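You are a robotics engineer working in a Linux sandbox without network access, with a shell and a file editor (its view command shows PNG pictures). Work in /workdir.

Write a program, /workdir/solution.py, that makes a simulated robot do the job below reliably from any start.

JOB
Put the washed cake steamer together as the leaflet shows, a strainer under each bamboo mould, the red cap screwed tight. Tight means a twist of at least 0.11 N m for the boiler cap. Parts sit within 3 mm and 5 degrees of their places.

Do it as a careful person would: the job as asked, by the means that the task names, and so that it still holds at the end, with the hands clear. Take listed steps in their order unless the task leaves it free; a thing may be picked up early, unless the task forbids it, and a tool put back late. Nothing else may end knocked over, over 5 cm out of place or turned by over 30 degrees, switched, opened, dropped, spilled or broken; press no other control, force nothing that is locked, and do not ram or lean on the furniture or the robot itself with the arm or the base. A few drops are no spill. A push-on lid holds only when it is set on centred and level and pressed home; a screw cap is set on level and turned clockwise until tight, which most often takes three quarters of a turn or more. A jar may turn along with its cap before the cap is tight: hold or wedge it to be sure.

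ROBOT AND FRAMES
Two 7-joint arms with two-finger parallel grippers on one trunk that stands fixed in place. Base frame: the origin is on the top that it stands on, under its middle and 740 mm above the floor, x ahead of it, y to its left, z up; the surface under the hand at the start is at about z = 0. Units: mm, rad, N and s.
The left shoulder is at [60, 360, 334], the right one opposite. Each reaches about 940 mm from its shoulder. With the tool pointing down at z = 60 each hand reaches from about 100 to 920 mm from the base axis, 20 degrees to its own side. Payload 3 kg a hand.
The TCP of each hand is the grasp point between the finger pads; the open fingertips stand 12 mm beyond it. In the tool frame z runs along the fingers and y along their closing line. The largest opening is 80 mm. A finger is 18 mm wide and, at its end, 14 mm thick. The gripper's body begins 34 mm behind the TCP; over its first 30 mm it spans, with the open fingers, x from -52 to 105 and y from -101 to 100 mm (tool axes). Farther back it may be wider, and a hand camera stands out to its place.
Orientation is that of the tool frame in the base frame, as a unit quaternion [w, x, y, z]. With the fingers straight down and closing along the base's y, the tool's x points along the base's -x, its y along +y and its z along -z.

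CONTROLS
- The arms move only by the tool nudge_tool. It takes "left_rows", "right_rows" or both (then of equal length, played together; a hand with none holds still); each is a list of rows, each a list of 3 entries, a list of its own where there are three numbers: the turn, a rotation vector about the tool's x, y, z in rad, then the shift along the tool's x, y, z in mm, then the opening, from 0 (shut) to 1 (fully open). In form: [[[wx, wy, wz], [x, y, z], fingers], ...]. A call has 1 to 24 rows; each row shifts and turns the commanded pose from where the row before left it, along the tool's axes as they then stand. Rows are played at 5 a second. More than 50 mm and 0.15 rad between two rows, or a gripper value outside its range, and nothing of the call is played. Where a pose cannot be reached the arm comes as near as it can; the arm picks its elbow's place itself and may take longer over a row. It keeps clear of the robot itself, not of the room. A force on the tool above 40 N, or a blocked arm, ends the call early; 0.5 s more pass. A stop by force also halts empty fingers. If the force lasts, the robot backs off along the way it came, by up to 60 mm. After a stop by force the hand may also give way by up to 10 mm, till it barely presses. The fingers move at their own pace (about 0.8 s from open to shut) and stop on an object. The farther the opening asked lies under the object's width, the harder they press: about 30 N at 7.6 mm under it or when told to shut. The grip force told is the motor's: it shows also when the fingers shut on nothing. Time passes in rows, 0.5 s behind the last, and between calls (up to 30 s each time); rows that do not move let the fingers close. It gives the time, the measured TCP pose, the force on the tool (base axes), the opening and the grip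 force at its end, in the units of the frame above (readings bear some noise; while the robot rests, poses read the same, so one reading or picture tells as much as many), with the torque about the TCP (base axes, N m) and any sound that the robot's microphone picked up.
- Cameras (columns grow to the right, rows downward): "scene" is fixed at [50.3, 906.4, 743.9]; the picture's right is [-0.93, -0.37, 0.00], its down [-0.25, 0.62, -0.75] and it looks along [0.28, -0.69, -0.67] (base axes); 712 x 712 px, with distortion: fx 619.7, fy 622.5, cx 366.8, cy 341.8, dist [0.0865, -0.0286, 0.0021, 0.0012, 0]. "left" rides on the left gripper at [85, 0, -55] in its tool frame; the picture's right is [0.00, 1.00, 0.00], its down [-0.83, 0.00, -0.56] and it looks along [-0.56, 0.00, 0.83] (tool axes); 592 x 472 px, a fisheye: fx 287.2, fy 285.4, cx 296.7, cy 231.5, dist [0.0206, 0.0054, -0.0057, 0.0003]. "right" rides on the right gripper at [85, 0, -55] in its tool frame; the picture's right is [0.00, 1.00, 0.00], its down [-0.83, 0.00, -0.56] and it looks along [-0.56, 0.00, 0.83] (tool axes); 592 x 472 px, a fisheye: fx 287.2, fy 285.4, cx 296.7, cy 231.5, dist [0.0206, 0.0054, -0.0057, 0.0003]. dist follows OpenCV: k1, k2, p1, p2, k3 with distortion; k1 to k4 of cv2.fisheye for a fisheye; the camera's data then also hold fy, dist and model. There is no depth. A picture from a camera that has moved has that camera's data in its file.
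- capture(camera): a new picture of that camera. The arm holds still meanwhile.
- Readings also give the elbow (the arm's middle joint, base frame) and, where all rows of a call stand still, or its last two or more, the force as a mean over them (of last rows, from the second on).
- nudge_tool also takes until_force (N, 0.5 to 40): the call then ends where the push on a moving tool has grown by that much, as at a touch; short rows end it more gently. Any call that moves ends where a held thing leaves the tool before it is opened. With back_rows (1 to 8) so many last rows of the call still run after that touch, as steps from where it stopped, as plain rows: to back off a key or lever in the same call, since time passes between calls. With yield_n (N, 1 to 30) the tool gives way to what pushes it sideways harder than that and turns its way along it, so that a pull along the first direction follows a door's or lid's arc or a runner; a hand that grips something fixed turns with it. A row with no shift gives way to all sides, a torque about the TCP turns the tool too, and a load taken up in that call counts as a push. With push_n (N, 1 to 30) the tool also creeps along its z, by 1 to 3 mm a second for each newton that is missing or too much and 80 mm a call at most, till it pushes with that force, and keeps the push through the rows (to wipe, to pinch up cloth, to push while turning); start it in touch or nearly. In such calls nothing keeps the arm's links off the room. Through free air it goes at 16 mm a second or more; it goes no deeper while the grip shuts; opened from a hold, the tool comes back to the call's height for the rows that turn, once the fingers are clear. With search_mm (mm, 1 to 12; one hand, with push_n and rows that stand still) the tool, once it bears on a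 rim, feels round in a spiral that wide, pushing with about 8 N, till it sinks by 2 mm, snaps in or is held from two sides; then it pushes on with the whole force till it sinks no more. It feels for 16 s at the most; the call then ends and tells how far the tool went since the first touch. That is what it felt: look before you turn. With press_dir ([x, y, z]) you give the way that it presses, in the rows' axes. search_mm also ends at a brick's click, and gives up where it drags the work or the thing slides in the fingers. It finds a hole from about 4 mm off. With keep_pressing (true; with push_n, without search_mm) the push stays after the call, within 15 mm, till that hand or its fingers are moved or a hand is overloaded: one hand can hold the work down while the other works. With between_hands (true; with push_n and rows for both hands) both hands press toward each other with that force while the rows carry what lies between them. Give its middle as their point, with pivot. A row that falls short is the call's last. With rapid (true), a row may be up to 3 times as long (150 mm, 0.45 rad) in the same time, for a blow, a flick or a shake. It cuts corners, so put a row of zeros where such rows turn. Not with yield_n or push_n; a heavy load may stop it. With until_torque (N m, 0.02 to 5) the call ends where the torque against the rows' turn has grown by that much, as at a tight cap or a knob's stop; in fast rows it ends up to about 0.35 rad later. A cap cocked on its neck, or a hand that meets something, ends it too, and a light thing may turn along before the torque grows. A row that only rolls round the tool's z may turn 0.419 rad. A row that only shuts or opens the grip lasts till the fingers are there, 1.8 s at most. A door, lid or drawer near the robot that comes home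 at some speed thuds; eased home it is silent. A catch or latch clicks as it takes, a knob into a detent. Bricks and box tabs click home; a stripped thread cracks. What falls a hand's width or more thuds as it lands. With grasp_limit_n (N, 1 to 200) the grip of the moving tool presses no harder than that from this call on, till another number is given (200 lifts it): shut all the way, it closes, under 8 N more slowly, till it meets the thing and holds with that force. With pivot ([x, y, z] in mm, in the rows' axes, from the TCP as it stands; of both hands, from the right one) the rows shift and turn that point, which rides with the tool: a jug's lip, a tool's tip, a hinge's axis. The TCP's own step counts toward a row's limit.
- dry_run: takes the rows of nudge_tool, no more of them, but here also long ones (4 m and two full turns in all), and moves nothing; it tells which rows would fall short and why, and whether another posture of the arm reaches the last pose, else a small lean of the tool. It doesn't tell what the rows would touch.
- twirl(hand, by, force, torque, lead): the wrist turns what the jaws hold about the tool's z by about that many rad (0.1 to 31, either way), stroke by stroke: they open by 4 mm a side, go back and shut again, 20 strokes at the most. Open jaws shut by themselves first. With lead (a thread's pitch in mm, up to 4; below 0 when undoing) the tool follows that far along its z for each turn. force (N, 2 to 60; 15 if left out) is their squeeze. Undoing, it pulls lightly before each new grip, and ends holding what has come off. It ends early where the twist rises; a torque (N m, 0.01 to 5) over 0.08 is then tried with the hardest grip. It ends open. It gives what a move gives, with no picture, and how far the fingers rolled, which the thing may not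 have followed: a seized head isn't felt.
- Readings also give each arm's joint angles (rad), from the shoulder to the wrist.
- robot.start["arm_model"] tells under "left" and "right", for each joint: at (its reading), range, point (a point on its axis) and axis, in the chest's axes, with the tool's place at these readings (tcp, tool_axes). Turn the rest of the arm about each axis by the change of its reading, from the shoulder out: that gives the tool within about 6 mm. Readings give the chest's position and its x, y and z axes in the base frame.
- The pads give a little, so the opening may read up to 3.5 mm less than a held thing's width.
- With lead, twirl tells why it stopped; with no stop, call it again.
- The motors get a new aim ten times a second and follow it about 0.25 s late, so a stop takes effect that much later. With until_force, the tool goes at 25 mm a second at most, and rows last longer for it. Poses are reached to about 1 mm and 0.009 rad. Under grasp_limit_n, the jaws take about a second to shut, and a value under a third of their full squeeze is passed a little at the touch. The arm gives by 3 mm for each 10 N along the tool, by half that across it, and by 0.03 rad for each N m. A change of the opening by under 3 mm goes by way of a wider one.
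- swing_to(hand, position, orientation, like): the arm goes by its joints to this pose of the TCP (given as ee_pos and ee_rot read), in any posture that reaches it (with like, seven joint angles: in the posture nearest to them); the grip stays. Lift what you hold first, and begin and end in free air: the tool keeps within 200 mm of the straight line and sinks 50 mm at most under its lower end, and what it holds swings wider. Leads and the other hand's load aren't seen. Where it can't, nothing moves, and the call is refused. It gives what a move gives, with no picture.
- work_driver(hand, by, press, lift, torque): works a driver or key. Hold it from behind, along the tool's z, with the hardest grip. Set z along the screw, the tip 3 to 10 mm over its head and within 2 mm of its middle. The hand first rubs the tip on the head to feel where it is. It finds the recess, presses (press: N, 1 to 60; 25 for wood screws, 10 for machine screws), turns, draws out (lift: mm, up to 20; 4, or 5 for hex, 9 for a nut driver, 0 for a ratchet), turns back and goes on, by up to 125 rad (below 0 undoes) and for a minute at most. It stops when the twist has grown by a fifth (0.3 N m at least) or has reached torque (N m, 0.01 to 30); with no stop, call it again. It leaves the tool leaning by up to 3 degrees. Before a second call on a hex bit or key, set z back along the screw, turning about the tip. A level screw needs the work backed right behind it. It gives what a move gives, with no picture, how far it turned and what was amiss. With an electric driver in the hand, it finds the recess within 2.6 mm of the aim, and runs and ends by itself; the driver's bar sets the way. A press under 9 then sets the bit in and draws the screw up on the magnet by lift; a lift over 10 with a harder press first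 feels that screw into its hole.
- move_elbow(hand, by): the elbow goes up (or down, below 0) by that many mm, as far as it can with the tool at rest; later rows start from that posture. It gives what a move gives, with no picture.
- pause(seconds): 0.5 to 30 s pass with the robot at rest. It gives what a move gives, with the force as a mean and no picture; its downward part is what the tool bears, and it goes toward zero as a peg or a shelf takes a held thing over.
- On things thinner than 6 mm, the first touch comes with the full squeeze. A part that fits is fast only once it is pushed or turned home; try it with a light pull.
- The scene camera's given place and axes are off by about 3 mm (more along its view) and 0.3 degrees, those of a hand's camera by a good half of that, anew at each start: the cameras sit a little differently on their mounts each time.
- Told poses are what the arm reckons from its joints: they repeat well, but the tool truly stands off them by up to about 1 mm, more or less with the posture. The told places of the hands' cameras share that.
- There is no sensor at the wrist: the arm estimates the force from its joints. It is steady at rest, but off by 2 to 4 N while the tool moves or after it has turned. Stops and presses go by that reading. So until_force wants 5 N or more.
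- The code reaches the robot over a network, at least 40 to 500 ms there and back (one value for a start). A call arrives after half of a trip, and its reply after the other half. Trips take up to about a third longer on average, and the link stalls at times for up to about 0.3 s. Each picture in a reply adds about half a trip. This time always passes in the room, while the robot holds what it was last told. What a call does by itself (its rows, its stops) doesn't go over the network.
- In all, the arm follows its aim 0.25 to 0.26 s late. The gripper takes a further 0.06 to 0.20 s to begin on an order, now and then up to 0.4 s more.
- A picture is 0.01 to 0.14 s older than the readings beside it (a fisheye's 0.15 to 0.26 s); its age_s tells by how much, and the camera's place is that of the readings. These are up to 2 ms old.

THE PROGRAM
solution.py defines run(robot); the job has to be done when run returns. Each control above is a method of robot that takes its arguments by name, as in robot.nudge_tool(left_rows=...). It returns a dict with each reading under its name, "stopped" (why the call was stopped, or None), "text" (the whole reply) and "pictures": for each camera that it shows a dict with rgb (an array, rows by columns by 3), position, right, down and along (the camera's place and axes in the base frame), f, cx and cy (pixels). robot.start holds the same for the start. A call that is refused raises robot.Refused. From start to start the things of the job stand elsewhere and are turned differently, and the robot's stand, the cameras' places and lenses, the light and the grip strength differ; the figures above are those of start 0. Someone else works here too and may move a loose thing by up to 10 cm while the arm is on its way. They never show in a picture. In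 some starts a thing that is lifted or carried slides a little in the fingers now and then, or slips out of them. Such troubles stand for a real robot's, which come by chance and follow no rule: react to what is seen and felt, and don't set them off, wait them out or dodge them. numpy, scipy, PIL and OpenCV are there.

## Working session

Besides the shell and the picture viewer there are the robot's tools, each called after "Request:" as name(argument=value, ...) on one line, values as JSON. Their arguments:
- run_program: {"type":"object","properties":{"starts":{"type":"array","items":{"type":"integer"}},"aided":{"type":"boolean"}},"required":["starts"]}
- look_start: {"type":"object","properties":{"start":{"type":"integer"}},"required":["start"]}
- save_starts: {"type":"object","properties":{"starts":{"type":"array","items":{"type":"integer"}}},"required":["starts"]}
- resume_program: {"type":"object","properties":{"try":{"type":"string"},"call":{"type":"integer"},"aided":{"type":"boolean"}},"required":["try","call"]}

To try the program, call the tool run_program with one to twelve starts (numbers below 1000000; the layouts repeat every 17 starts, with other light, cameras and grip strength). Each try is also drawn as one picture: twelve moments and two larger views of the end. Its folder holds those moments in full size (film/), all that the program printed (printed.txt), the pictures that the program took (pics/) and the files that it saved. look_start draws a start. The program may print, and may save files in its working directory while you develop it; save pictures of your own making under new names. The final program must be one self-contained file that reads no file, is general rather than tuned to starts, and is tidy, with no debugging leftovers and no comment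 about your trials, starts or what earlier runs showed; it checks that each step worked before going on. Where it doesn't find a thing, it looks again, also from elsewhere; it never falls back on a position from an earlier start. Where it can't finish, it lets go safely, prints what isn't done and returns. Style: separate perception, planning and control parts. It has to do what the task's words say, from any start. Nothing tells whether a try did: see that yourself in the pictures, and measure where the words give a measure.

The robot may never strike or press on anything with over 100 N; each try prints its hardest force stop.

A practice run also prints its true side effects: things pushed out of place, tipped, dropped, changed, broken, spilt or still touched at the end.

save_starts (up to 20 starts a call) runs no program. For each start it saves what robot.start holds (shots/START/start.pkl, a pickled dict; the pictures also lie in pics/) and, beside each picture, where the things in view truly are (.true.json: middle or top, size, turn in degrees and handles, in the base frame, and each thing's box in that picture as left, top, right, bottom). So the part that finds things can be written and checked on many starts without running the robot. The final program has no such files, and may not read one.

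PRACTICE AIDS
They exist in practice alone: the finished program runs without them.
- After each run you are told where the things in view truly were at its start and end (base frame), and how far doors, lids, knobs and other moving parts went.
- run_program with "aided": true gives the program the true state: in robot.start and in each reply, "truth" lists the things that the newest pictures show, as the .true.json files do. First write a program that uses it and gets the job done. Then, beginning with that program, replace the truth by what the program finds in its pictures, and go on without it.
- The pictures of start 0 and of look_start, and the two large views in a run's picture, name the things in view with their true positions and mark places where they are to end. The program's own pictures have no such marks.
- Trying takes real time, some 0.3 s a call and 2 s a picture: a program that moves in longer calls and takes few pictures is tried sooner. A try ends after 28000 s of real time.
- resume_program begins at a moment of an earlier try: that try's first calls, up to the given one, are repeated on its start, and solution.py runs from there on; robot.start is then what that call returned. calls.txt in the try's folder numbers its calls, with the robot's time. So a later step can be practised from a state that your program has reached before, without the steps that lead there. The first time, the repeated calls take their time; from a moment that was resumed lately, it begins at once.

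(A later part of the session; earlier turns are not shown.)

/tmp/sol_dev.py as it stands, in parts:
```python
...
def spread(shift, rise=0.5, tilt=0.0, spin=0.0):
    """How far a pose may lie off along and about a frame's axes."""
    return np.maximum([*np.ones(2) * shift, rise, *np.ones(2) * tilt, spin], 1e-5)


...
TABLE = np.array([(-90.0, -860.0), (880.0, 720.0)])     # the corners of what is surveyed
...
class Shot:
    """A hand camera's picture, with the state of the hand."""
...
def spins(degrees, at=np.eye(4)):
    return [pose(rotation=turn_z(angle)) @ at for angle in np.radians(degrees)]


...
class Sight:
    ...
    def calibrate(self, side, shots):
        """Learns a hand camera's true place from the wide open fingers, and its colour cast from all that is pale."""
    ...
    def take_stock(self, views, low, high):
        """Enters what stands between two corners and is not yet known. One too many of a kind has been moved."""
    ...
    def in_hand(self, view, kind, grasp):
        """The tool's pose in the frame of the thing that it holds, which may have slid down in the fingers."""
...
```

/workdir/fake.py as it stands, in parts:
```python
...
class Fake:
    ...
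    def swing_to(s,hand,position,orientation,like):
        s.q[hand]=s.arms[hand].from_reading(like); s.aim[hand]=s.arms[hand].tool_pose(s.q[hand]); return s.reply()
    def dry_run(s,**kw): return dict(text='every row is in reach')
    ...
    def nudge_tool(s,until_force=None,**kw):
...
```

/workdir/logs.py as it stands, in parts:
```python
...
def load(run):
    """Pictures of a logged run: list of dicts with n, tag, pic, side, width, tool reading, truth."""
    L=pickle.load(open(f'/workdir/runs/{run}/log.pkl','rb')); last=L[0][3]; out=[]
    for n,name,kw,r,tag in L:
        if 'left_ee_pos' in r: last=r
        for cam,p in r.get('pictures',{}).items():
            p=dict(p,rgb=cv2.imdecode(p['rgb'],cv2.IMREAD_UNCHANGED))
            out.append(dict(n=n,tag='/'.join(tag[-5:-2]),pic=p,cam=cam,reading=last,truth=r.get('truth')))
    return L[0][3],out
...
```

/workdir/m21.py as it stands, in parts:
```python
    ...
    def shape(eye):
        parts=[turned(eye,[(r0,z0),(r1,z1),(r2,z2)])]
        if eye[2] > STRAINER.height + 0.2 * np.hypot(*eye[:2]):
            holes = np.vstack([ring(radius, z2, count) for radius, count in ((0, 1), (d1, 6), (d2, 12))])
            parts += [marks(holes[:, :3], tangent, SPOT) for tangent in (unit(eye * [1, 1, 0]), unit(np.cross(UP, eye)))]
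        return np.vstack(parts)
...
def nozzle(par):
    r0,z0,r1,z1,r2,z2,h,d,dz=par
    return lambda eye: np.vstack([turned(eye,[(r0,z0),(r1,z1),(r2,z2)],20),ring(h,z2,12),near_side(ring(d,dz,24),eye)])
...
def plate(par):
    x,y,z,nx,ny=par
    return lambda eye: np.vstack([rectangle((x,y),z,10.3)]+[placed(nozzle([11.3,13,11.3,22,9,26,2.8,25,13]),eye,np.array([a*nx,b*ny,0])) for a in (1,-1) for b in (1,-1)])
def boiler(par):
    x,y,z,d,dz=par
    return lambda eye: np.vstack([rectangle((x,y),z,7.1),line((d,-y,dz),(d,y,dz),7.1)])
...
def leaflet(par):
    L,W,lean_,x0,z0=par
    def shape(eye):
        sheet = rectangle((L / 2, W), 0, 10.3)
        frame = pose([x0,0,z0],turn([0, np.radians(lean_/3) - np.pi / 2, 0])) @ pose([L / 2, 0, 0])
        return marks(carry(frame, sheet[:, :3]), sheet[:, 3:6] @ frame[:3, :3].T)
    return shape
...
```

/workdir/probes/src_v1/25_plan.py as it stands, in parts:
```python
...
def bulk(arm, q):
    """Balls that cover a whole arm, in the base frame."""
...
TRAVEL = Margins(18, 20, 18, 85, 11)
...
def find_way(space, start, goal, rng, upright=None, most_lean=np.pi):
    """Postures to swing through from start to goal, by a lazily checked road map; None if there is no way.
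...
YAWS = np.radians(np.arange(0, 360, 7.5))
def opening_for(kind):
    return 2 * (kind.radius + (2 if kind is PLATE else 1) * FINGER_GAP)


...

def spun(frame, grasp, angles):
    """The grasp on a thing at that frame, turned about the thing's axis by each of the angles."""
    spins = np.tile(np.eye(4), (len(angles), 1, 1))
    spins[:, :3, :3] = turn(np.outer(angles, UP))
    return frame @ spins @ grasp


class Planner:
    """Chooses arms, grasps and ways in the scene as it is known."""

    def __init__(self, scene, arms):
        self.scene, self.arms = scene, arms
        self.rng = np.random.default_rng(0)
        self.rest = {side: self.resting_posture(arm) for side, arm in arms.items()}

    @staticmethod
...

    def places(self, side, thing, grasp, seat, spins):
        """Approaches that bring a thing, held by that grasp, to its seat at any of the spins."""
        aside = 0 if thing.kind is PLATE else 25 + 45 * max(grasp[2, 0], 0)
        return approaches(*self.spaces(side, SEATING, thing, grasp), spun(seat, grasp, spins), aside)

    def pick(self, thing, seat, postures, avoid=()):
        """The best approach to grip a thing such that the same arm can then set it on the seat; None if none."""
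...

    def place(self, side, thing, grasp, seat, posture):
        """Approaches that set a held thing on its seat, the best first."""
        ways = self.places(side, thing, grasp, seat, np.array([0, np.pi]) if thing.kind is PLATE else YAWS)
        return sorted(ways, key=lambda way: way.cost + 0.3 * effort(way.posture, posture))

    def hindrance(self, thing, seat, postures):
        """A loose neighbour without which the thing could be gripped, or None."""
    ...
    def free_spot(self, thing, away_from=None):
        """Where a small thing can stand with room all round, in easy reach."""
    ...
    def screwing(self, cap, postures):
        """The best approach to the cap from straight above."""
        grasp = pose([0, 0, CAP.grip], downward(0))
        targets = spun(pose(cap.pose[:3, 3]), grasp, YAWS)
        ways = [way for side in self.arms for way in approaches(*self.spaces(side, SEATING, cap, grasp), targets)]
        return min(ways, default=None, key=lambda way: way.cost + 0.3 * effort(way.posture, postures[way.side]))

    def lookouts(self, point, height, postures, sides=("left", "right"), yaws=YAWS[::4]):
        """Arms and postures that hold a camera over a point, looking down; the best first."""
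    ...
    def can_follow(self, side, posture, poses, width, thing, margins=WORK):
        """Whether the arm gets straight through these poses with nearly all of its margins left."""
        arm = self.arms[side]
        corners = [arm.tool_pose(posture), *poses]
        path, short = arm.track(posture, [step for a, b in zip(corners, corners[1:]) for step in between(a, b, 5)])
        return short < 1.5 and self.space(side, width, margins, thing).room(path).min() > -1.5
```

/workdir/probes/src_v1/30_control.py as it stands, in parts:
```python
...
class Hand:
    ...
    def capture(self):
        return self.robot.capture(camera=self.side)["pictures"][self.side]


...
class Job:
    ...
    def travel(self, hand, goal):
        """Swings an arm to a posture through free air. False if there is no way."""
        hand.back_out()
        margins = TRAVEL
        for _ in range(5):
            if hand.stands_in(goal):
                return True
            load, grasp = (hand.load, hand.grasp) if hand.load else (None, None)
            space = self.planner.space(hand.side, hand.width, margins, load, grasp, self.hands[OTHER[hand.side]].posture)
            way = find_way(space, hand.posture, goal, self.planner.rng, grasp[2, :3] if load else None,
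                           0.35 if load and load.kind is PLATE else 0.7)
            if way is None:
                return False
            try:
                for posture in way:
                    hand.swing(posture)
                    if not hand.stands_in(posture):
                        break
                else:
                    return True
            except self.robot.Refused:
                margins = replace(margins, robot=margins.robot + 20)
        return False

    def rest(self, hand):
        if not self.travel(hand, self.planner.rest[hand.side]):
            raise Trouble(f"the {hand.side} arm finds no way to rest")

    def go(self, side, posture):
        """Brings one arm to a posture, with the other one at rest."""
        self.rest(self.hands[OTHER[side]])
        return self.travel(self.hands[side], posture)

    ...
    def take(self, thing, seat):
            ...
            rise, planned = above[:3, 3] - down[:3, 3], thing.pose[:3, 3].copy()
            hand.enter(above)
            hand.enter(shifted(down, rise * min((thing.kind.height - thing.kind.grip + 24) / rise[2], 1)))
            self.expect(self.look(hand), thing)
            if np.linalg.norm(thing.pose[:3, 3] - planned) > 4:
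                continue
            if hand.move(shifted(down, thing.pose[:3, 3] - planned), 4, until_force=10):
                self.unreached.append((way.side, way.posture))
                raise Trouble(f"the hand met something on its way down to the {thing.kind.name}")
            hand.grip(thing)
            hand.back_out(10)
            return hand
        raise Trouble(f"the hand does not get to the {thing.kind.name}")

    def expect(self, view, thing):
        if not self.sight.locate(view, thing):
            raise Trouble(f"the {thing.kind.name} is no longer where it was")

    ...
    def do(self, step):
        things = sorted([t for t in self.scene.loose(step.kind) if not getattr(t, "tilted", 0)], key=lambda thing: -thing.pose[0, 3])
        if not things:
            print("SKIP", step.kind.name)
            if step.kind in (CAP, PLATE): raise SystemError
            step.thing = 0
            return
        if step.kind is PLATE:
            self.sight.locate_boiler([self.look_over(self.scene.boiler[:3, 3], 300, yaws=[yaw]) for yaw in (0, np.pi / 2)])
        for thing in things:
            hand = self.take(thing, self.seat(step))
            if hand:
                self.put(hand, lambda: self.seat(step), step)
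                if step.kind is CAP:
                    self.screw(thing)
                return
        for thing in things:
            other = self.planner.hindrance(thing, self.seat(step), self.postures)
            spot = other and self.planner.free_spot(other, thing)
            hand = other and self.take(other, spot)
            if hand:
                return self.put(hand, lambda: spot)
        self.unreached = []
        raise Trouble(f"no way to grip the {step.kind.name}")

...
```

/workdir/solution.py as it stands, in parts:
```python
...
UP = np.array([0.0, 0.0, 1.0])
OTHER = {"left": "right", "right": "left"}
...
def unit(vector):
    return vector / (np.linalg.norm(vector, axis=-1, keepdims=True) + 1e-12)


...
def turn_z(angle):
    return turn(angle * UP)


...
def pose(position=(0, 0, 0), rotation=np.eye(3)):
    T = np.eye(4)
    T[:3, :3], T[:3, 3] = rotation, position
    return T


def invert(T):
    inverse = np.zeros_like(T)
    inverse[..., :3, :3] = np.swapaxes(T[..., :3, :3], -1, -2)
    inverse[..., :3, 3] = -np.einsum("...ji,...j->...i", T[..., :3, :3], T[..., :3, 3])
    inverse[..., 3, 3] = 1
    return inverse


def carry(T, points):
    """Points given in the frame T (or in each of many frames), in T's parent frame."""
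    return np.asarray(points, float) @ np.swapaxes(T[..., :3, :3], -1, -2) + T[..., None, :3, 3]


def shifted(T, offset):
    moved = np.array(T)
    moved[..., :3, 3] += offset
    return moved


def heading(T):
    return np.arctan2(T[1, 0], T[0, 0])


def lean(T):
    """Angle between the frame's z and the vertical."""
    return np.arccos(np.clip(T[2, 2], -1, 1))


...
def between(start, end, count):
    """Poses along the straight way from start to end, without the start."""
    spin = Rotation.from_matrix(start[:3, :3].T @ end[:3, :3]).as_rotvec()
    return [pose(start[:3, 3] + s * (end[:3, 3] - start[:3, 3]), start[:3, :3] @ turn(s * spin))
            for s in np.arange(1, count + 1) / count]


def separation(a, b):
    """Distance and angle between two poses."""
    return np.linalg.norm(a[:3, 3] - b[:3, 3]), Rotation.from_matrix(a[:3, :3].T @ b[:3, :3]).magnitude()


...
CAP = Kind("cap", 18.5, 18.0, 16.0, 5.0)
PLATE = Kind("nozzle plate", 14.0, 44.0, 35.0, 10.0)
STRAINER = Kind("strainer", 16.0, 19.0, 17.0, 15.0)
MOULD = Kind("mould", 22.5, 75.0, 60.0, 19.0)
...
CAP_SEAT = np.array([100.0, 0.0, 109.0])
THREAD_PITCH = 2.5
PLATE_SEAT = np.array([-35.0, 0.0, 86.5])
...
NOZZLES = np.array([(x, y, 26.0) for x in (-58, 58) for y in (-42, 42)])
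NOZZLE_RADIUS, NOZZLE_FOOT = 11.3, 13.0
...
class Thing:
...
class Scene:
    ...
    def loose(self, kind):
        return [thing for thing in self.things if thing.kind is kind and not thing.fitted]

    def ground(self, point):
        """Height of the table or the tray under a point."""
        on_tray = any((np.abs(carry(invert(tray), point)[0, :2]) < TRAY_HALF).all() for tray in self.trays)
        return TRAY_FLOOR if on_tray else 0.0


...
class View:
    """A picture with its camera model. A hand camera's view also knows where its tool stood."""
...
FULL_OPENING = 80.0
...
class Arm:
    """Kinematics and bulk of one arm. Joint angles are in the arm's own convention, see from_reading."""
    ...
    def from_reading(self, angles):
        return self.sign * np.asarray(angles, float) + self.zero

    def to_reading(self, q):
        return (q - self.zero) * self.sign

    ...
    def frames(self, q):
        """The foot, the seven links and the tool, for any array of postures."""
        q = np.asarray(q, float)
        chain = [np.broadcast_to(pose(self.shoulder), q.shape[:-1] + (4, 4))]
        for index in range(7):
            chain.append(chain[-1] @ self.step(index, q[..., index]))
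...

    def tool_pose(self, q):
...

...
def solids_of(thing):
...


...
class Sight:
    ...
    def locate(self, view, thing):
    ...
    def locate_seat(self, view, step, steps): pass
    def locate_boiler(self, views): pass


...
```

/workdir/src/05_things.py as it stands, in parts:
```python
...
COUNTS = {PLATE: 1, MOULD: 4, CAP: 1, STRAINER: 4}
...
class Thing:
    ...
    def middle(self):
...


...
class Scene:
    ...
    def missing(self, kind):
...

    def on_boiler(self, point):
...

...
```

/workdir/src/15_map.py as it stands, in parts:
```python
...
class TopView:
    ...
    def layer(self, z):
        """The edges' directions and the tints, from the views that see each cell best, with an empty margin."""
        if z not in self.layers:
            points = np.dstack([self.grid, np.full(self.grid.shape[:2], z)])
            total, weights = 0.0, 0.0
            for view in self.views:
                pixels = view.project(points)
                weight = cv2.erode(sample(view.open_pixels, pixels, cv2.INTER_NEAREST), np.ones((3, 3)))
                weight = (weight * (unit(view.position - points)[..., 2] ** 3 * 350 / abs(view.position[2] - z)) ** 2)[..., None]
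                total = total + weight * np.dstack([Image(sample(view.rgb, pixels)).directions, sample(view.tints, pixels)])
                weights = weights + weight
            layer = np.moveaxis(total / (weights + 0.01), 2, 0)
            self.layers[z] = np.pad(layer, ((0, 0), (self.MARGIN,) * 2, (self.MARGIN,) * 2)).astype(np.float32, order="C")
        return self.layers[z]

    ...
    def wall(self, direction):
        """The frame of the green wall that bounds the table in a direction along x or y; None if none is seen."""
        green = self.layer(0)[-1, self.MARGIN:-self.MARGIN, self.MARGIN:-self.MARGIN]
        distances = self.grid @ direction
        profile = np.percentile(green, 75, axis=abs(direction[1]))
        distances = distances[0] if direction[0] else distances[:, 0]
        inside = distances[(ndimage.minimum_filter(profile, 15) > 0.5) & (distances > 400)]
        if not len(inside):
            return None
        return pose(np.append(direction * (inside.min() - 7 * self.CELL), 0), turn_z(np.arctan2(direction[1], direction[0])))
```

```bash
cd /workdir && export OMP_NUM_THREADS=1 OPENBLAS_NUM_THREADS=1 && sed -i 's/np.percentile(green, 75,/np.percentile(green, 85,/' src/15_map.py && cat > src/30_hand.py <<'E'


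# ======================================================================================
# Control: one arm
# ======================================================================================

class Trouble(Exception):
    """A step did not work out; the job goes on from what is seen next."""


class Hand:
    """Moves one arm and keeps its latest readings."""

    def __init__(self, robot, side):
        self.robot, self.side = robot, side
        self.arm = Arm(side, robot.start["arm_model"][side], np.array(robot.start["chest position"]))
        self.load, self.grasp = None, None      # what it holds, and the tool's pose in that thing's frame
        self.way_out = []                       # the poses that lead back to free air, the last one first
        self.read(robot.start)
        self.aim, self.opening = self.pose, FULL_OPENING

    def read(self, reply):
        w, x, y, z = reply[self.side + "_ee_rot"]
        self.pose = pose(reply[self.side + "_ee_pos"], Rotation.from_quat([x, y, z, w]).as_matrix())
        self.posture = self.arm.from_reading(reply[self.side + "_joint angles"])
        self.width = reply[self.side + "_width"]
        self.stopped = reply["stopped"]
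        if self.load is not None:
            self.load.pose = self.pose @ invert(self.grasp)

    def stands_in(self, posture):
        """Whether the tool and the elbow are where they are in that posture."""
        here, there = self.arm.frames(np.array([self.posture, posture]))
        distance, angle = separation(here[8], there[8])
        return distance < 5 and angle < 0.03 and separation(here[4], there[4])[0] < 35

    def has_lost_load(self):
        return self.load is not None and self.width < 2 * self.load.kind.radius - 8

    def check_hold(self):
        if self.has_lost_load():
            raise Trouble(f"the {self.load.kind.name} has left the fingers")

    def rows_through(self, poses):
        changes = (invert(a) @ b for a, b in zip([self.aim, *poses], poses))
        return [[Rotation.from_matrix(change[:3, :3]).as_rotvec().tolist(), change[:3, 3].tolist(),
                 min(self.opening / FULL_OPENING, 1.0)] for change in changes]

    def nudge(self, rows, **options):
        self.read(self.robot.nudge_tool(**{self.side + "_rows": rows}, **options))

    def reaches(self, corners):
        """Asks the robot whether the arm gets straight through these poses."""
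        poses = [step for a, b in zip([self.aim, *corners], corners) for step in between(a, b, 4)]
        return "fall short" not in self.robot.dry_run(**{self.side + "_rows": self.rows_through(poses)})["text"]

    def move(self, target, step=15.0, until_force=None):
        """Straight to a pose. With until_force it tells whether it touched something on the way."""
        distance, angle = separation(self.aim, target)
        start, way = self.aim[:3, 3], unit(target[:3, 3] - self.aim[:3, 3])
        poses = between(self.aim, target, int(max(distance / step, angle / 0.08)) + 1)
        for first in range(0, len(poses), 24):
            self.nudge(self.rows_through(poses[first:first + 24]), **({"until_force": until_force} if until_force else {}))
            self.aim = poses[first:first + 24][-1]
            touched = bool(until_force and self.stopped and "as was asked" in self.stopped)
            short = not touched and (self.stopped or separation(self.pose, self.aim)[0] > 5)
            if touched:
                self.aim = pose(start + way * ((self.pose[:3, 3] - start) @ way), self.aim[:3, :3])
            elif short:
                self.aim = self.pose
            self.check_hold()
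            if short:
                raise Trouble(f"the {self.side} arm fell short: {self.stopped or 'out of reach'}")
            if touched:
                return True
        return False

    def enter(self, target, step=15.0, until_force=None):
        """Moves among the things, and notes the way back."""
        self.way_out.append(self.aim)
        return self.move(target, step, until_force)

    def back_out(self, step=15.0, legs=9):
        for _ in range(min(legs, len(self.way_out))):
            self.move(self.way_out[-1], step)
            self.way_out.pop()

    def feel_in(self):
        """Feels for the seat under the held thing, and pushes it home."""
        self.nudge(self.rows_through([self.aim] * 3), push_n=10, search_mm=4, press_dir=(-self.pose[2, :3]).tolist())
        self.aim = self.pose
        self.check_hold()

    def swing(self, posture):
        target = self.arm.tool_pose(posture)
        x, y, z, w = Rotation.from_matrix(target[:3, :3]).as_quat()
        self.read(self.robot.swing_to(hand=self.side, position=target[:3, 3].tolist(), orientation=[w, x, y, z],
                                      like=self.arm.to_reading(posture).tolist()))
        self.aim = self.pose if self.stopped else target
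        self.check_hold()
        if self.stopped:
            raise Trouble(f"the {self.side} arm was stopped: {self.stopped}")

    def set_fingers(self, opening):
        self.load = None
        if abs(opening - self.opening) > 3:
            self.opening = opening
            self.nudge(self.rows_through([self.aim]))
            if self.stopped:
                self.aim = self.pose

    def grip(self, thing):
        self.set_fingers(0.0)
        if abs(self.width - 2 * thing.kind.radius + 1) > 3:
            raise Trouble(f"the fingers shut to {self.width:.0f} mm, which is no {thing.kind.name}")
        self.load, self.grasp = thing, invert(thing.pose) @ self.pose

    def twirl(self, angle, torque):
        """Screws what stands between the fingers. Gives how far they rolled and whether the twist stopped them."""
        reply = self.robot.twirl(hand=self.side, by=angle, force=25, torque=torque, lead=THREAD_PITCH * np.sign(angle))
        self.read(reply)
        self.aim, self.opening = self.pose, self.width
        return reply["fingers rolled"], "rose to the torque" in reply["text"]

    def shot(self, picture=None):
        picture = picture or self.robot.capture(camera=self.side)["pictures"][self.side]
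        return Shot(self.side, picture, self.pose, self.width, [] if self.load is None else solids_of(self.load))
E
git -C /workdir status 2>/dev/null | head -1; rm src/30_control.py; cat > src/35_job.py <<'E'


# ======================================================================================
# Control: the job
# ======================================================================================

TIGHT = 0.22            # N m, twice what the cap needs
MOST_TROUBLES = 12


@dataclass(eq=False)
class Step:
    kind: Kind
    support: "Step" = None      # the step whose thing this one's goes on
    nozzle: np.ndarray = None
    thing: Thing = None


def misfit(thing, seat):
    """Why a thing does not sit on its seat; None if it does."""
    offset = thing.pose[:3, 3] - seat[:3, 3]
    aside, tilt = (6, 1.8) if thing.kind is PLATE else (2.7, 4.5)
    if offset[2] > 2.7 or np.hypot(*offset[:2]) > aside or np.degrees(lean(thing.pose)) > tilt:
        return (f"the {thing.kind.name} sits {offset[2]:.0f} mm high, {np.hypot(*offset[:2]):.0f} mm aside "
                f"and leans by {np.degrees(lean(thing.pose)):.0f} degrees")
    return None


class Job:
    def __init__(self, robot):
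        self.robot = robot
        self.hands = {side: Hand(robot, side) for side in OTHER}
        arms = {side: hand.arm for side, hand in self.hands.items()}
        self.scene = Scene(np.array(robot.start["pictures"]["scene"]["position"], float), [arm.shoulder for arm in arms.values()])
        self.sight, self.planner = Sight(self.scene), Planner(self.scene, arms)
        self.cap, self.plate = Step(CAP), Step(PLATE)
        strainers = [Step(STRAINER, self.plate, nozzle) for nozzle in NOZZLES]
        self.steps = [self.cap, self.plate, *strainers, *(Step(MOULD, step, step.nozzle) for step in strainers)]
        self.cap_tight = False
        self.unreached = []         # arms and postures that did not work for a grip
        self.last_seen = None       # where a thing was before it went missing

    # ---- getting about

    @property
    def postures(self):
        return {side: hand.posture for side, hand in self.hands.items()}

    def travel(self, hand, goal):
        """Swings an arm to a posture through free air. False if there is no way."""
        hand.back_out()
        margins = TRAVEL
        for _ in range(5):
            if hand.stands_in(goal):
                return True
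            load, grasp = (hand.load, hand.grasp) if hand.load else (None, None)
            space = self.planner.space(hand.side, hand.width, margins, load, grasp, self.hands[OTHER[hand.side]].posture)
            level = load and (lean(load.pose) < 0.3)
            way = find_way(space, hand.posture, goal, self.planner.rng, grasp[2, :3] if level else None,
                           0.35 if level and load.kind is PLATE else 0.7)
            if way is None:
                return False
            try:
                for posture in way:
                    hand.swing(posture)
                    if not hand.stands_in(posture):
                        break
                else:
                    return True
            except self.robot.Refused:
                margins = replace(margins, robot=margins.robot + 20)
        return False

    def rest(self, hand):
        if not self.travel(hand, self.planner.rest[hand.side]):
            raise Trouble(f"the {hand.side} arm finds no way to rest")

    def go(self, side, posture):
        """Brings one arm to a posture, with the other one at rest."""
        self.rest(self.hands[OTHER[side]])
        return self.travel(self.hands[side], posture)

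    # ---- looking

    def look(self, hand):
        """A new view from a hand, which also shows how its load now sits in the fingers."""
        view = self.sight.view(hand.shot())
        if hand.load:
            hand.grasp = self.sight.in_hand(view, hand.load.kind, hand.grasp)
            hand.load.pose = hand.pose @ invert(hand.grasp)
        return view

    def shots_over(self, point, height, **choices):
        """One shot from above a point, or none if no camera gets there."""
        for side, posture in self.planner.lookouts(point, height, self.postures, **choices)[:4]:
            if self.go(side, posture):
                return [self.hands[side].shot()]
        return []

    def views_over(self, point, height, **choices):
        return [self.sight.view(shot) for shot in self.shots_over(point, height, **choices)]

    def survey(self):
        """Looks over the whole table. Till the walls are seen, they are taken to stand right beyond the arms."""
        scene, pictures = self.scene, self.robot.start["pictures"]
        balls = np.vstack([bulk(hand.arm, hand.posture) for hand in self.hands.values()])
        scene.walls = [pose([0, (balls[:, 1] - balls[:, 3]).min() - 25, 0], turn_z(-np.pi / 2)),
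                       pose([(balls[:, 0] + balls[:, 3]).max() + 25, 0, 0])]
        shots = [hand.shot(pictures[side]) for side, hand in self.hands.items()]
        for hand in self.hands.values():
            hand.move(shifted(hand.pose, 70 * UP))
        for x, yaws in ((310, [np.pi / 2, -np.pi / 2]), (390, [0]), (230, [0])):
            for y in (560, 340, 120, -100, -300):
                shots += self.shots_over([x, y], 360, sides=["left" if y > 0 else "right"], yaws=yaws)
            for side in self.hands:
                self.sight.calibrate(side, [shot for shot in shots if shot.side == side][:5])
            views = [self.sight.view(shot) for shot in shots]
            if self.sight.survey(views, View(pictures["scene"])):
                break
        else:
            raise Trouble("the boiler, the leaflet and the trays are not all to be seen")
        if scene.walls[0][1, 3] < -560:
            views += self.views_over([310, scene.walls[0][1, 3] + 210], 360)
        self.sight.take_stock(views, TABLE[0], (scene.leaflet[0, 3] + 120, TABLE[1, 1]))

    def search(self):
        """Looks for missing things, first where one was last seen and then farther and farther from there."""
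        scene, views = self.scene, []
        around = (scene.boiler[:2, 3] if self.last_seen is None else self.last_seen[:2])
        grid = list(itertools.product((140, 300, 460), np.arange(scene.walls[0][1, 3] + 150, 650, 190)))
        for point in [around, around + (60, 0), *sorted(grid, key=lambda point: np.linalg.norm(point - around))]:
            if not any(scene.missing(kind) for kind in COUNTS):
                return
            height = scene.ground(np.append(point, 0)) + 270
            seen = self.views_over(point, height) or self.views_over(np.clip(point, (200, -500), (430, 600)), 360)
            if seen:
                views = views[-3:] + seen
                self.sight.take_stock(views, seen[0].position[:2] - 260, seen[0].position[:2] + 260)

    def lose(self, thing):
        self.scene.things.remove(thing)
        self.last_seen = thing.middle
        for step in self.steps:
            if step.thing is thing:
                step.thing = None

    def expect(self, views, thing, play=None):
        if not self.sight.locate(views, thing, play):
            self.lose(thing)
            raise Trouble(f"the {thing.kind.name} is no longer where it was")

    def measure_boiler(self, **choices):
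        """Looks at the boiler from two opposite sides, so that the camera's errors cancel."""
        for first in (np.pi / 2, 0, np.pi / 4):
            views = [view for yaw in (first, first - np.pi)
                     for view in self.views_over(self.scene.boiler[:3, 3], 310, yaws=[yaw], **choices)]
            if views and self.sight.locate_boiler(views):
                return views
        raise Trouble("the boiler is not to be seen")

    # ---- picking and placing

    def seat(self, step):
        """Where a step's thing belongs, by what is known."""
        if step.nozzle is None:
            return self.scene.boiler @ pose(CAP_SEAT if step.kind is CAP else PLATE_SEAT)
        return pose(carry(self.plate.thing.pose, [*step.nozzle[:2], NOZZLE_FOOT])[0])

    def take(self, thing, plan):
        """Grips a thing by the approach that plan() gives, and lifts it. Gives the hand, or None if there is no approach."""
        for _ in range(7):
            way, planned = plan(), thing.pose[:3, 3].copy()
            if way is None:
                return None
            hand, width = self.hands[way.side], opening_for(thing.kind)
            hand.back_out()
            hand.set_fingers(width)
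            if not self.go(way.side, way.posture):
                self.unreached.append((way.side, way.posture))
                continue
            views = [self.look(hand)]
            self.expect(views, thing)
            self.sight.take_stock(views, thing.middle[:2] - 150, thing.middle[:2] + 150)
            _, above, down = shifted(way.poses, thing.pose[:3, 3] - planned)
            if np.linalg.norm(thing.pose[:3, 3] - planned) > 15:
                continue
            if not self.planner.can_follow(way.side, hand.posture, [above, down], width, thing) or not hand.reaches([above, down]):
                self.unreached += [(way.side, way.posture)] * (np.linalg.norm(thing.pose[:3, 3] - planned) < 1.5)
                continue
            rise, planned = above[:3, 3] - down[:3, 3], thing.pose[:3, 3].copy()
            top = max(solid.centre[2] + solid.extent[2] for solid in solids_of(thing))
            hand.enter(above)
            hand.enter(shifted(down, rise * min((top + 24 - down[2, 3]) / rise[2], 1)))
            self.expect([self.look(hand)], thing)
            if np.linalg.norm(thing.pose[:3, 3] - planned) > 4:
                continue
            if hand.move(shifted(down, thing.pose[:3, 3] - planned), 4, until_force=10):
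                self.unreached.append((way.side, way.posture))
                raise Trouble(f"the hand met something on its way down to the {thing.kind.name}")
            hand.grip(thing)
            hand.back_out(10)
            return hand
        raise Trouble(f"the hand does not get to the {thing.kind.name}")

    def bring(self, hand, seat, stance=np.eye(4)):
        """Carries the load to where its way down to the seat begins. Gives its turn on the seat and the height of that way."""
        self.look(hand)
        for way in self.planner.place(hand.side, hand.load, hand.grasp, seat, hand.posture, stance)[:12:3]:
            spin = invert(seat) @ way.poses[2] @ invert(hand.grasp)
            if self.go(hand.side, way.posture):
                return spin, way.poses[1, 2, 3] - way.poses[2, 2, 3]
        raise Trouble(f"no way to bring the {hand.load.kind.name} to its place")

    def release(self, hand):
        """Lets go, draws the hand back and gives two views of what it has left."""
        hand.set_fingers(opening_for(hand.load.kind))
        hand.move(shifted(hand.aim, (hand.way_out.pop()[2, 3] - hand.aim[2, 3]) * UP))
        views = [self.look(hand)]
        hand.back_out()
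        return views + [self.look(hand)]

    def set_down(self, hand, spot, stance=np.eye(4)):
        """Stands the load on a free spot."""
        thing = hand.load
        spin, height = self.bring(hand, spot, stance)
        self.look(hand)
        hand.enter(shifted(spot @ spin @ hand.grasp, height * UP))
        hand.enter(shifted(spot @ spin @ hand.grasp, -5 * UP), 3, until_force=6)
        views = self.release(hand)
        thing.pose = pose(thing.pose[:3, 3] * [1, 1, 0] + spot[2, 3] * UP, thing.pose[:3, :3] if thing.kind is PLATE else np.eye(3))
        self.expect(views, thing)

    def fit_on(self, hand, step):
        """Sets the load on its seat, aiming by what the hand's camera shows of both, and checks how it sits."""
        thing, seat, views = hand.load, self.seat(step), []
        spin, height = self.bring(hand, seat)

        def over_seat(rise):
            """The tool's pose that holds the load over the seat, after another look at both."""
            nonlocal seat
            views.append(self.look(hand))
            if step.kind is not PLATE:
                seat = self.sight.locate_seat(views[-3:], step.kind, seat, step.support and step.support.thing)
                if seat is None:
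                    raise Trouble(f"the seat for the {thing.kind.name} is not where it was")
            return shifted(seat @ spin @ hand.grasp, rise * UP)

        hand.enter(over_seat(height))
        hand.enter(over_seat(thing.kind.overlap + 10), 4, until_force=10)
        for last_try in (False, False, True):
            hand.move(over_seat(thing.kind.overlap + 4), 4, until_force=10)
            hand.move(shifted(seat @ spin @ hand.grasp, -5 * UP), 2.5, until_force=6)
            if thing.pose[2, 3] - seat[2, 3] < 3:
                break
            if last_try:
                hand.feel_in()
            else:
                hand.move(shifted(hand.aim, (seat[2, 3] + thing.kind.overlap + 10 - thing.pose[2, 3]) * UP), 4)
        self.expect(self.release(hand), thing, spread(1.5, 2.5, 0.03, 0.02))
        if misfit(thing, seat):
            raise Trouble(misfit(thing, seat))
        thing.fitted, step.thing = True, thing
        self.unreached = []

    def screw(self):
        """Turns the cap till it is tight, and checks that it has gone down its thread."""
        cap, planned = self.cap.thing, self.cap.thing.pose[:3, 3].copy()
        way = self.planner.screwing(cap, self.postures)
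        if way is None or not self.go(way.side, way.posture):
            raise Trouble("no hand gets to the cap to screw it")
        hand = self.hands[way.side]
        hand.set_fingers(opening_for(CAP))
        self.expect([self.look(hand)], cap)
        hand.enter(shifted(way.poses[1], cap.pose[:3, 3] - planned))
        self.expect([self.look(hand)], cap)
        if hand.enter(shifted(way.poses[2], cap.pose[:3, 3] - planned), 4, until_force=10):
            raise Trouble("the hand met something on its way down to the cap")
        start = hand.pose[2, 3]
        for _ in range(9):
            rolled, stopped = hand.twirl(6.0, TIGHT)
            tight = stopped and rolled < 0.15
            if tight:
                break
        cap.pose = shifted(cap.pose, (hand.pose[2, 3] - start) * UP)
        hand.set_fingers(opening_for(CAP))
        hand.way_out = []
        hand.move(shifted(hand.aim, 70 * UP))
        self.expect([self.look(hand)], cap, spread(1.5, 2, 0.03))
        if not tight or cap.pose[2, 3] > CAP_SEAT[2] - 3 or lean(cap.pose) > 0.08:
            raise Trouble("the cap has not screwed down tight")
        self.cap_tight = True

    def do(self, step):
        """Fits one thing, or first does what stands in the way of that."""
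        scene, planner = self.scene, self.planner
        if not scene.loose(step.kind):
            self.search()
        things = sorted(scene.loose(step.kind), key=lambda thing: (not scene.on_boiler(thing.middle), -thing.pose[0, 3]))
        if not things:
            raise Trouble(f"no {step.kind.name} is to be found")
        seat = self.seat(step)
        if step.kind is PLATE:
            way = planner.pick(things[0], seat, self.postures, self.unreached)
            self.measure_boiler(sides=[way.side] if way else list(OTHER))
        for thing in things:
            hand = self.take(thing, lambda: planner.pick(thing, seat, self.postures, self.unreached))
            if hand:
                return self.fit_on(hand, step)
        for thing in things:
            other = planner.hindrance(thing, seat, self.postures)
            spot = other and planner.free_spot(other, thing)
            hand = other and self.take(other, lambda: planner.pick(other, spot, self.postures, self.unreached))
            if hand:
                return self.set_down(hand, spot)
        self.unreached = []
        raise Trouble(f"no way to grip the {step.kind.name}")

    # ---- the whole

    def recover(self):
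        """Brings the hands into free air, empty, and finds what has gone missing."""
        for hand in self.hands.values():
            if hand.has_lost_load():
                self.lose(hand.load)
                self.scene.disturbed = True
                hand.load = None
            if hand.load is None and hand.way_out:
                hand.set_fingers(max(hand.width + 12, 50))
            hand.back_out()
            if hand.load:
                self.set_down(hand, self.planner.free_spot(hand.load))
                self.measure_boiler()
        self.search()

    def inspect(self):
        """Looks at the finished steamer, and takes back the steps whose things do not sit right."""
        views = self.measure_boiler()
        self.sight.locate(views, self.plate.thing)
        for step in self.steps:
            if step.kind is MOULD:
                self.expect(views, step.thing, spread(2, 2, 0.03))
                fault = misfit(step.thing, self.seat(step))
                if fault:
                    step.thing.fitted, step.thing = False, None
                    raise Trouble(fault)

    def work(self):
        if self.scene.leaflet is None:
            self.survey()
            self.search()
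        for step in self.steps:
            while step.thing is None:
                self.do(step)
            if not self.cap_tight:
                self.screw()
        self.inspect()

    def run(self):
        for troubles in range(MOST_TROUBLES):
            try:
                if troubles:
                    self.recover()
                self.work()
                break
            except (Trouble, self.robot.Refused) as trouble:
                print("Trouble:", trouble)
        for hand in self.hands.values():
            try:
                self.rest(hand)
            except (Trouble, self.robot.Refused) as trouble:
                print("Trouble:", trouble)
        undone = [step.kind.name + " not fitted" for step in self.steps if step.thing is None]
        undone += ["cap not tight"] * (not self.cap_tight)
        print("Not done: " + ", ".join(undone) if undone else "The steamer is put together.")


def run(robot):
    Job(robot).run()
E
python3 - <<'E'
p=open('/workdir/src/25_plan.py').read()
p=p.replace('''    def places(self, side, thing, grasp, seat, spins):
        """Approaches that bring a thing, held by that grasp, to its seat at any of the spins."""''','''    def places(self, side, thing, grasp, seat, angles, stance=np.eye(4)):
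        """Approaches that bring a thing, held by that grasp, to a stance on its seat, turned by any of the angles."""''')
p=p.replace("spun(seat, grasp, spins), aside)","spun(seat, stance @ grasp, angles), aside)")
p=p.replace("def place(self, side, thing, grasp, seat, posture):","def place(self, side, thing, grasp, seat, posture, stance):").replace("if thing.kind is PLATE else YAWS)\n        return sorted","if thing.kind is PLATE else YAWS, stance)\n        return sorted")
a=p.index("def spun("); b=p.index("class Planner")
p=p[:a]+'''def spun(frame, grasp, angles):
    """The grasp on a thing at that frame, turned about the thing's axis by each of the angles."""
    return frame @ np.array(spins(np.degrees(angles), grasp))


'''+p[b:]
open('/workdir/src/25_plan.py','w').write(p)
E
cat > dev/log.py <<'E'


# ---------------------------------------------------------------- development only
import pickle, time, traceback, sys, builtins
LOG = []; TRACE = []
_KINDS = {"boiler cap": CAP, "nozzle plate": PLATE, "steam strainer": STRAINER, "bamboo mould": MOULD}
def trace(*a): TRACE.append(" ".join(map(str, a)))
def print(*a): trace(">>>", *a); builtins.print("#%d" % Spy.n, *a)
def _brief(reply, side):
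    if side + "_ee_pos" not in reply: return reply["text"][:200] if "pictures" not in reply or not reply["pictures"] else ""
    extra = [l for l in reply["text"].split("\n") if not l.startswith(("chest", "left_", "right_", "time", "right joints", "left joints"))]
    return "%s w%.1f F%s %s" % (reply[side + "_ee_pos"], reply[side + "_width"], reply[side + "_wrist_force"], " | ".join(extra)[:330])
class Spy:
    n = 0; truth = None
    def __init__(self, robot):
        self._r, self.start, self.Refused = robot, robot.start, robot.Refused
        self._keep("start", {}, robot.start)
    def _keep(self, name, kw, reply):
        r = dict(reply); tag = [f.name for f in traceback.extract_stack()[:-2] if f.filename == __file__ and not f.name.startswith(("_", "<"))][-7:]
        r["pictures"] = {c: dict(p, rgb=cv2.imencode(".png", p["rgb"])[1]) for c, p in reply.get("pictures", {}).items()}
        LOG.append((Spy.n, name, kw, r, tag))
    def __getattr__(self, name):
        def call(**kw):
            side = kw.get("hand") or kw.get("camera") or ("left" if "left_rows" in kw else "right")
            try: reply = getattr(self._r, name)(**kw)
            except self.Refused as e:
                trace("  #- %s REFUSED %s %s" % (name, e, kw)); raise
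            Spy.n += 1
            self._keep(name, kw, reply)
            if "truth" in reply and name == "capture": Spy.truth = reply["truth"]
            note = ""
            if name == "swing_to": note = "dq%.3f" % np.abs(np.array(reply[side + "_joint angles"]) - kw["like"]).max()
            if name == "nudge_tool": note = "%d rows %s" % (len(kw[side + "_rows"]), {k: v for k, v in kw.items() if "rows" not in k} or "")
            trace("  #%d t%.0f %s %s %s %s %s" % (Spy.n, reply.get("time", 0), "/".join(LOG[-1][4][-4:-1]), name[:5], side[0], note, _brief(reply, side)))
            return reply
        return call
def _vs(kind, at):
    if not Spy.truth: return ""
    mid = Thing(kind, at).middle
    T = [t for t in Spy.truth if _KINDS.get(t["name"]) is kind]
    if not T: return "no truth"
    t = min(T, key=lambda t: np.linalg.norm(mid - t["centre"]))
    return "err %s (true tilt %s)" % (mid - t["centre"], t["tilt"])
_fit_thing, _fit = fit_thing, fit
def fit_thing(views, kind, starts, play, hiders=(), frame=None):
    m = _fit_thing(views, kind, starts, play, hiders, frame); who = traceback.extract_stack()[-2].name
    if who != "strangers" or m.score > 0.42:
        trace("      %s %s %s lean %.1f moved %s e%.2f c%.2f v%.2f s%.2f %s" % (who, kind.name, m.pose[:3, 3], np.degrees(lean(m.pose)), (m.pose - starts[0])[:3, 3], m.edges, m.colours, m.in_view, m.score, _vs(kind, m.pose)))
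    return m
def fit(views, shape, starts, *a, **k):
    m = _fit(views, shape, starts, *a, **k); who = traceback.extract_stack()[-2].name
    if who != "fit_thing" and len(starts):
        trace("      %s %s %s yaw %.1f moved %s e%.2f c%.2f v%.2f s%.2f" % (who, shape.__name__, m.pose[:3, 3], np.degrees(heading(m.pose)), (m.pose - starts[0])[:3, 3], m.edges, m.colours, m.in_view, m.score))
    return m
_misfit = misfit
def misfit(thing, seat):
    trace("      SITS", thing.kind.name, (thing.pose - seat)[:3, 3], "lean %.1f" % np.degrees(lean(thing.pose))); return _misfit(thing, seat)
_run = run
def run(robot):
    np.set_printoptions(precision=1, suppress=True, linewidth=200)
    try: _run(Spy(robot))
    except Exception: traceback.print_exc(file=sys.stdout)
    finally:
        pickle.dump(LOG, open("log.pkl", "wb")); open("trace.txt", "w").write("\n".join(TRACE) + "\n")
        builtins.print("cpu %.0f s" % time.process_time())
E
sed -i "s#tag='/'.join(tag\[-5:-2\])#tag='/'.join(tag[-5:-2] if tag[-2:-1]==['capture'] else tag[-5:-2])#" logs.py
python3 build.py log && python3 -c "import ast;ast.parse(open('/workdir/solution.py').read())" && python3 -m pyflakes solution.py 2>/dev/null | head
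```

```text
(no output)
```

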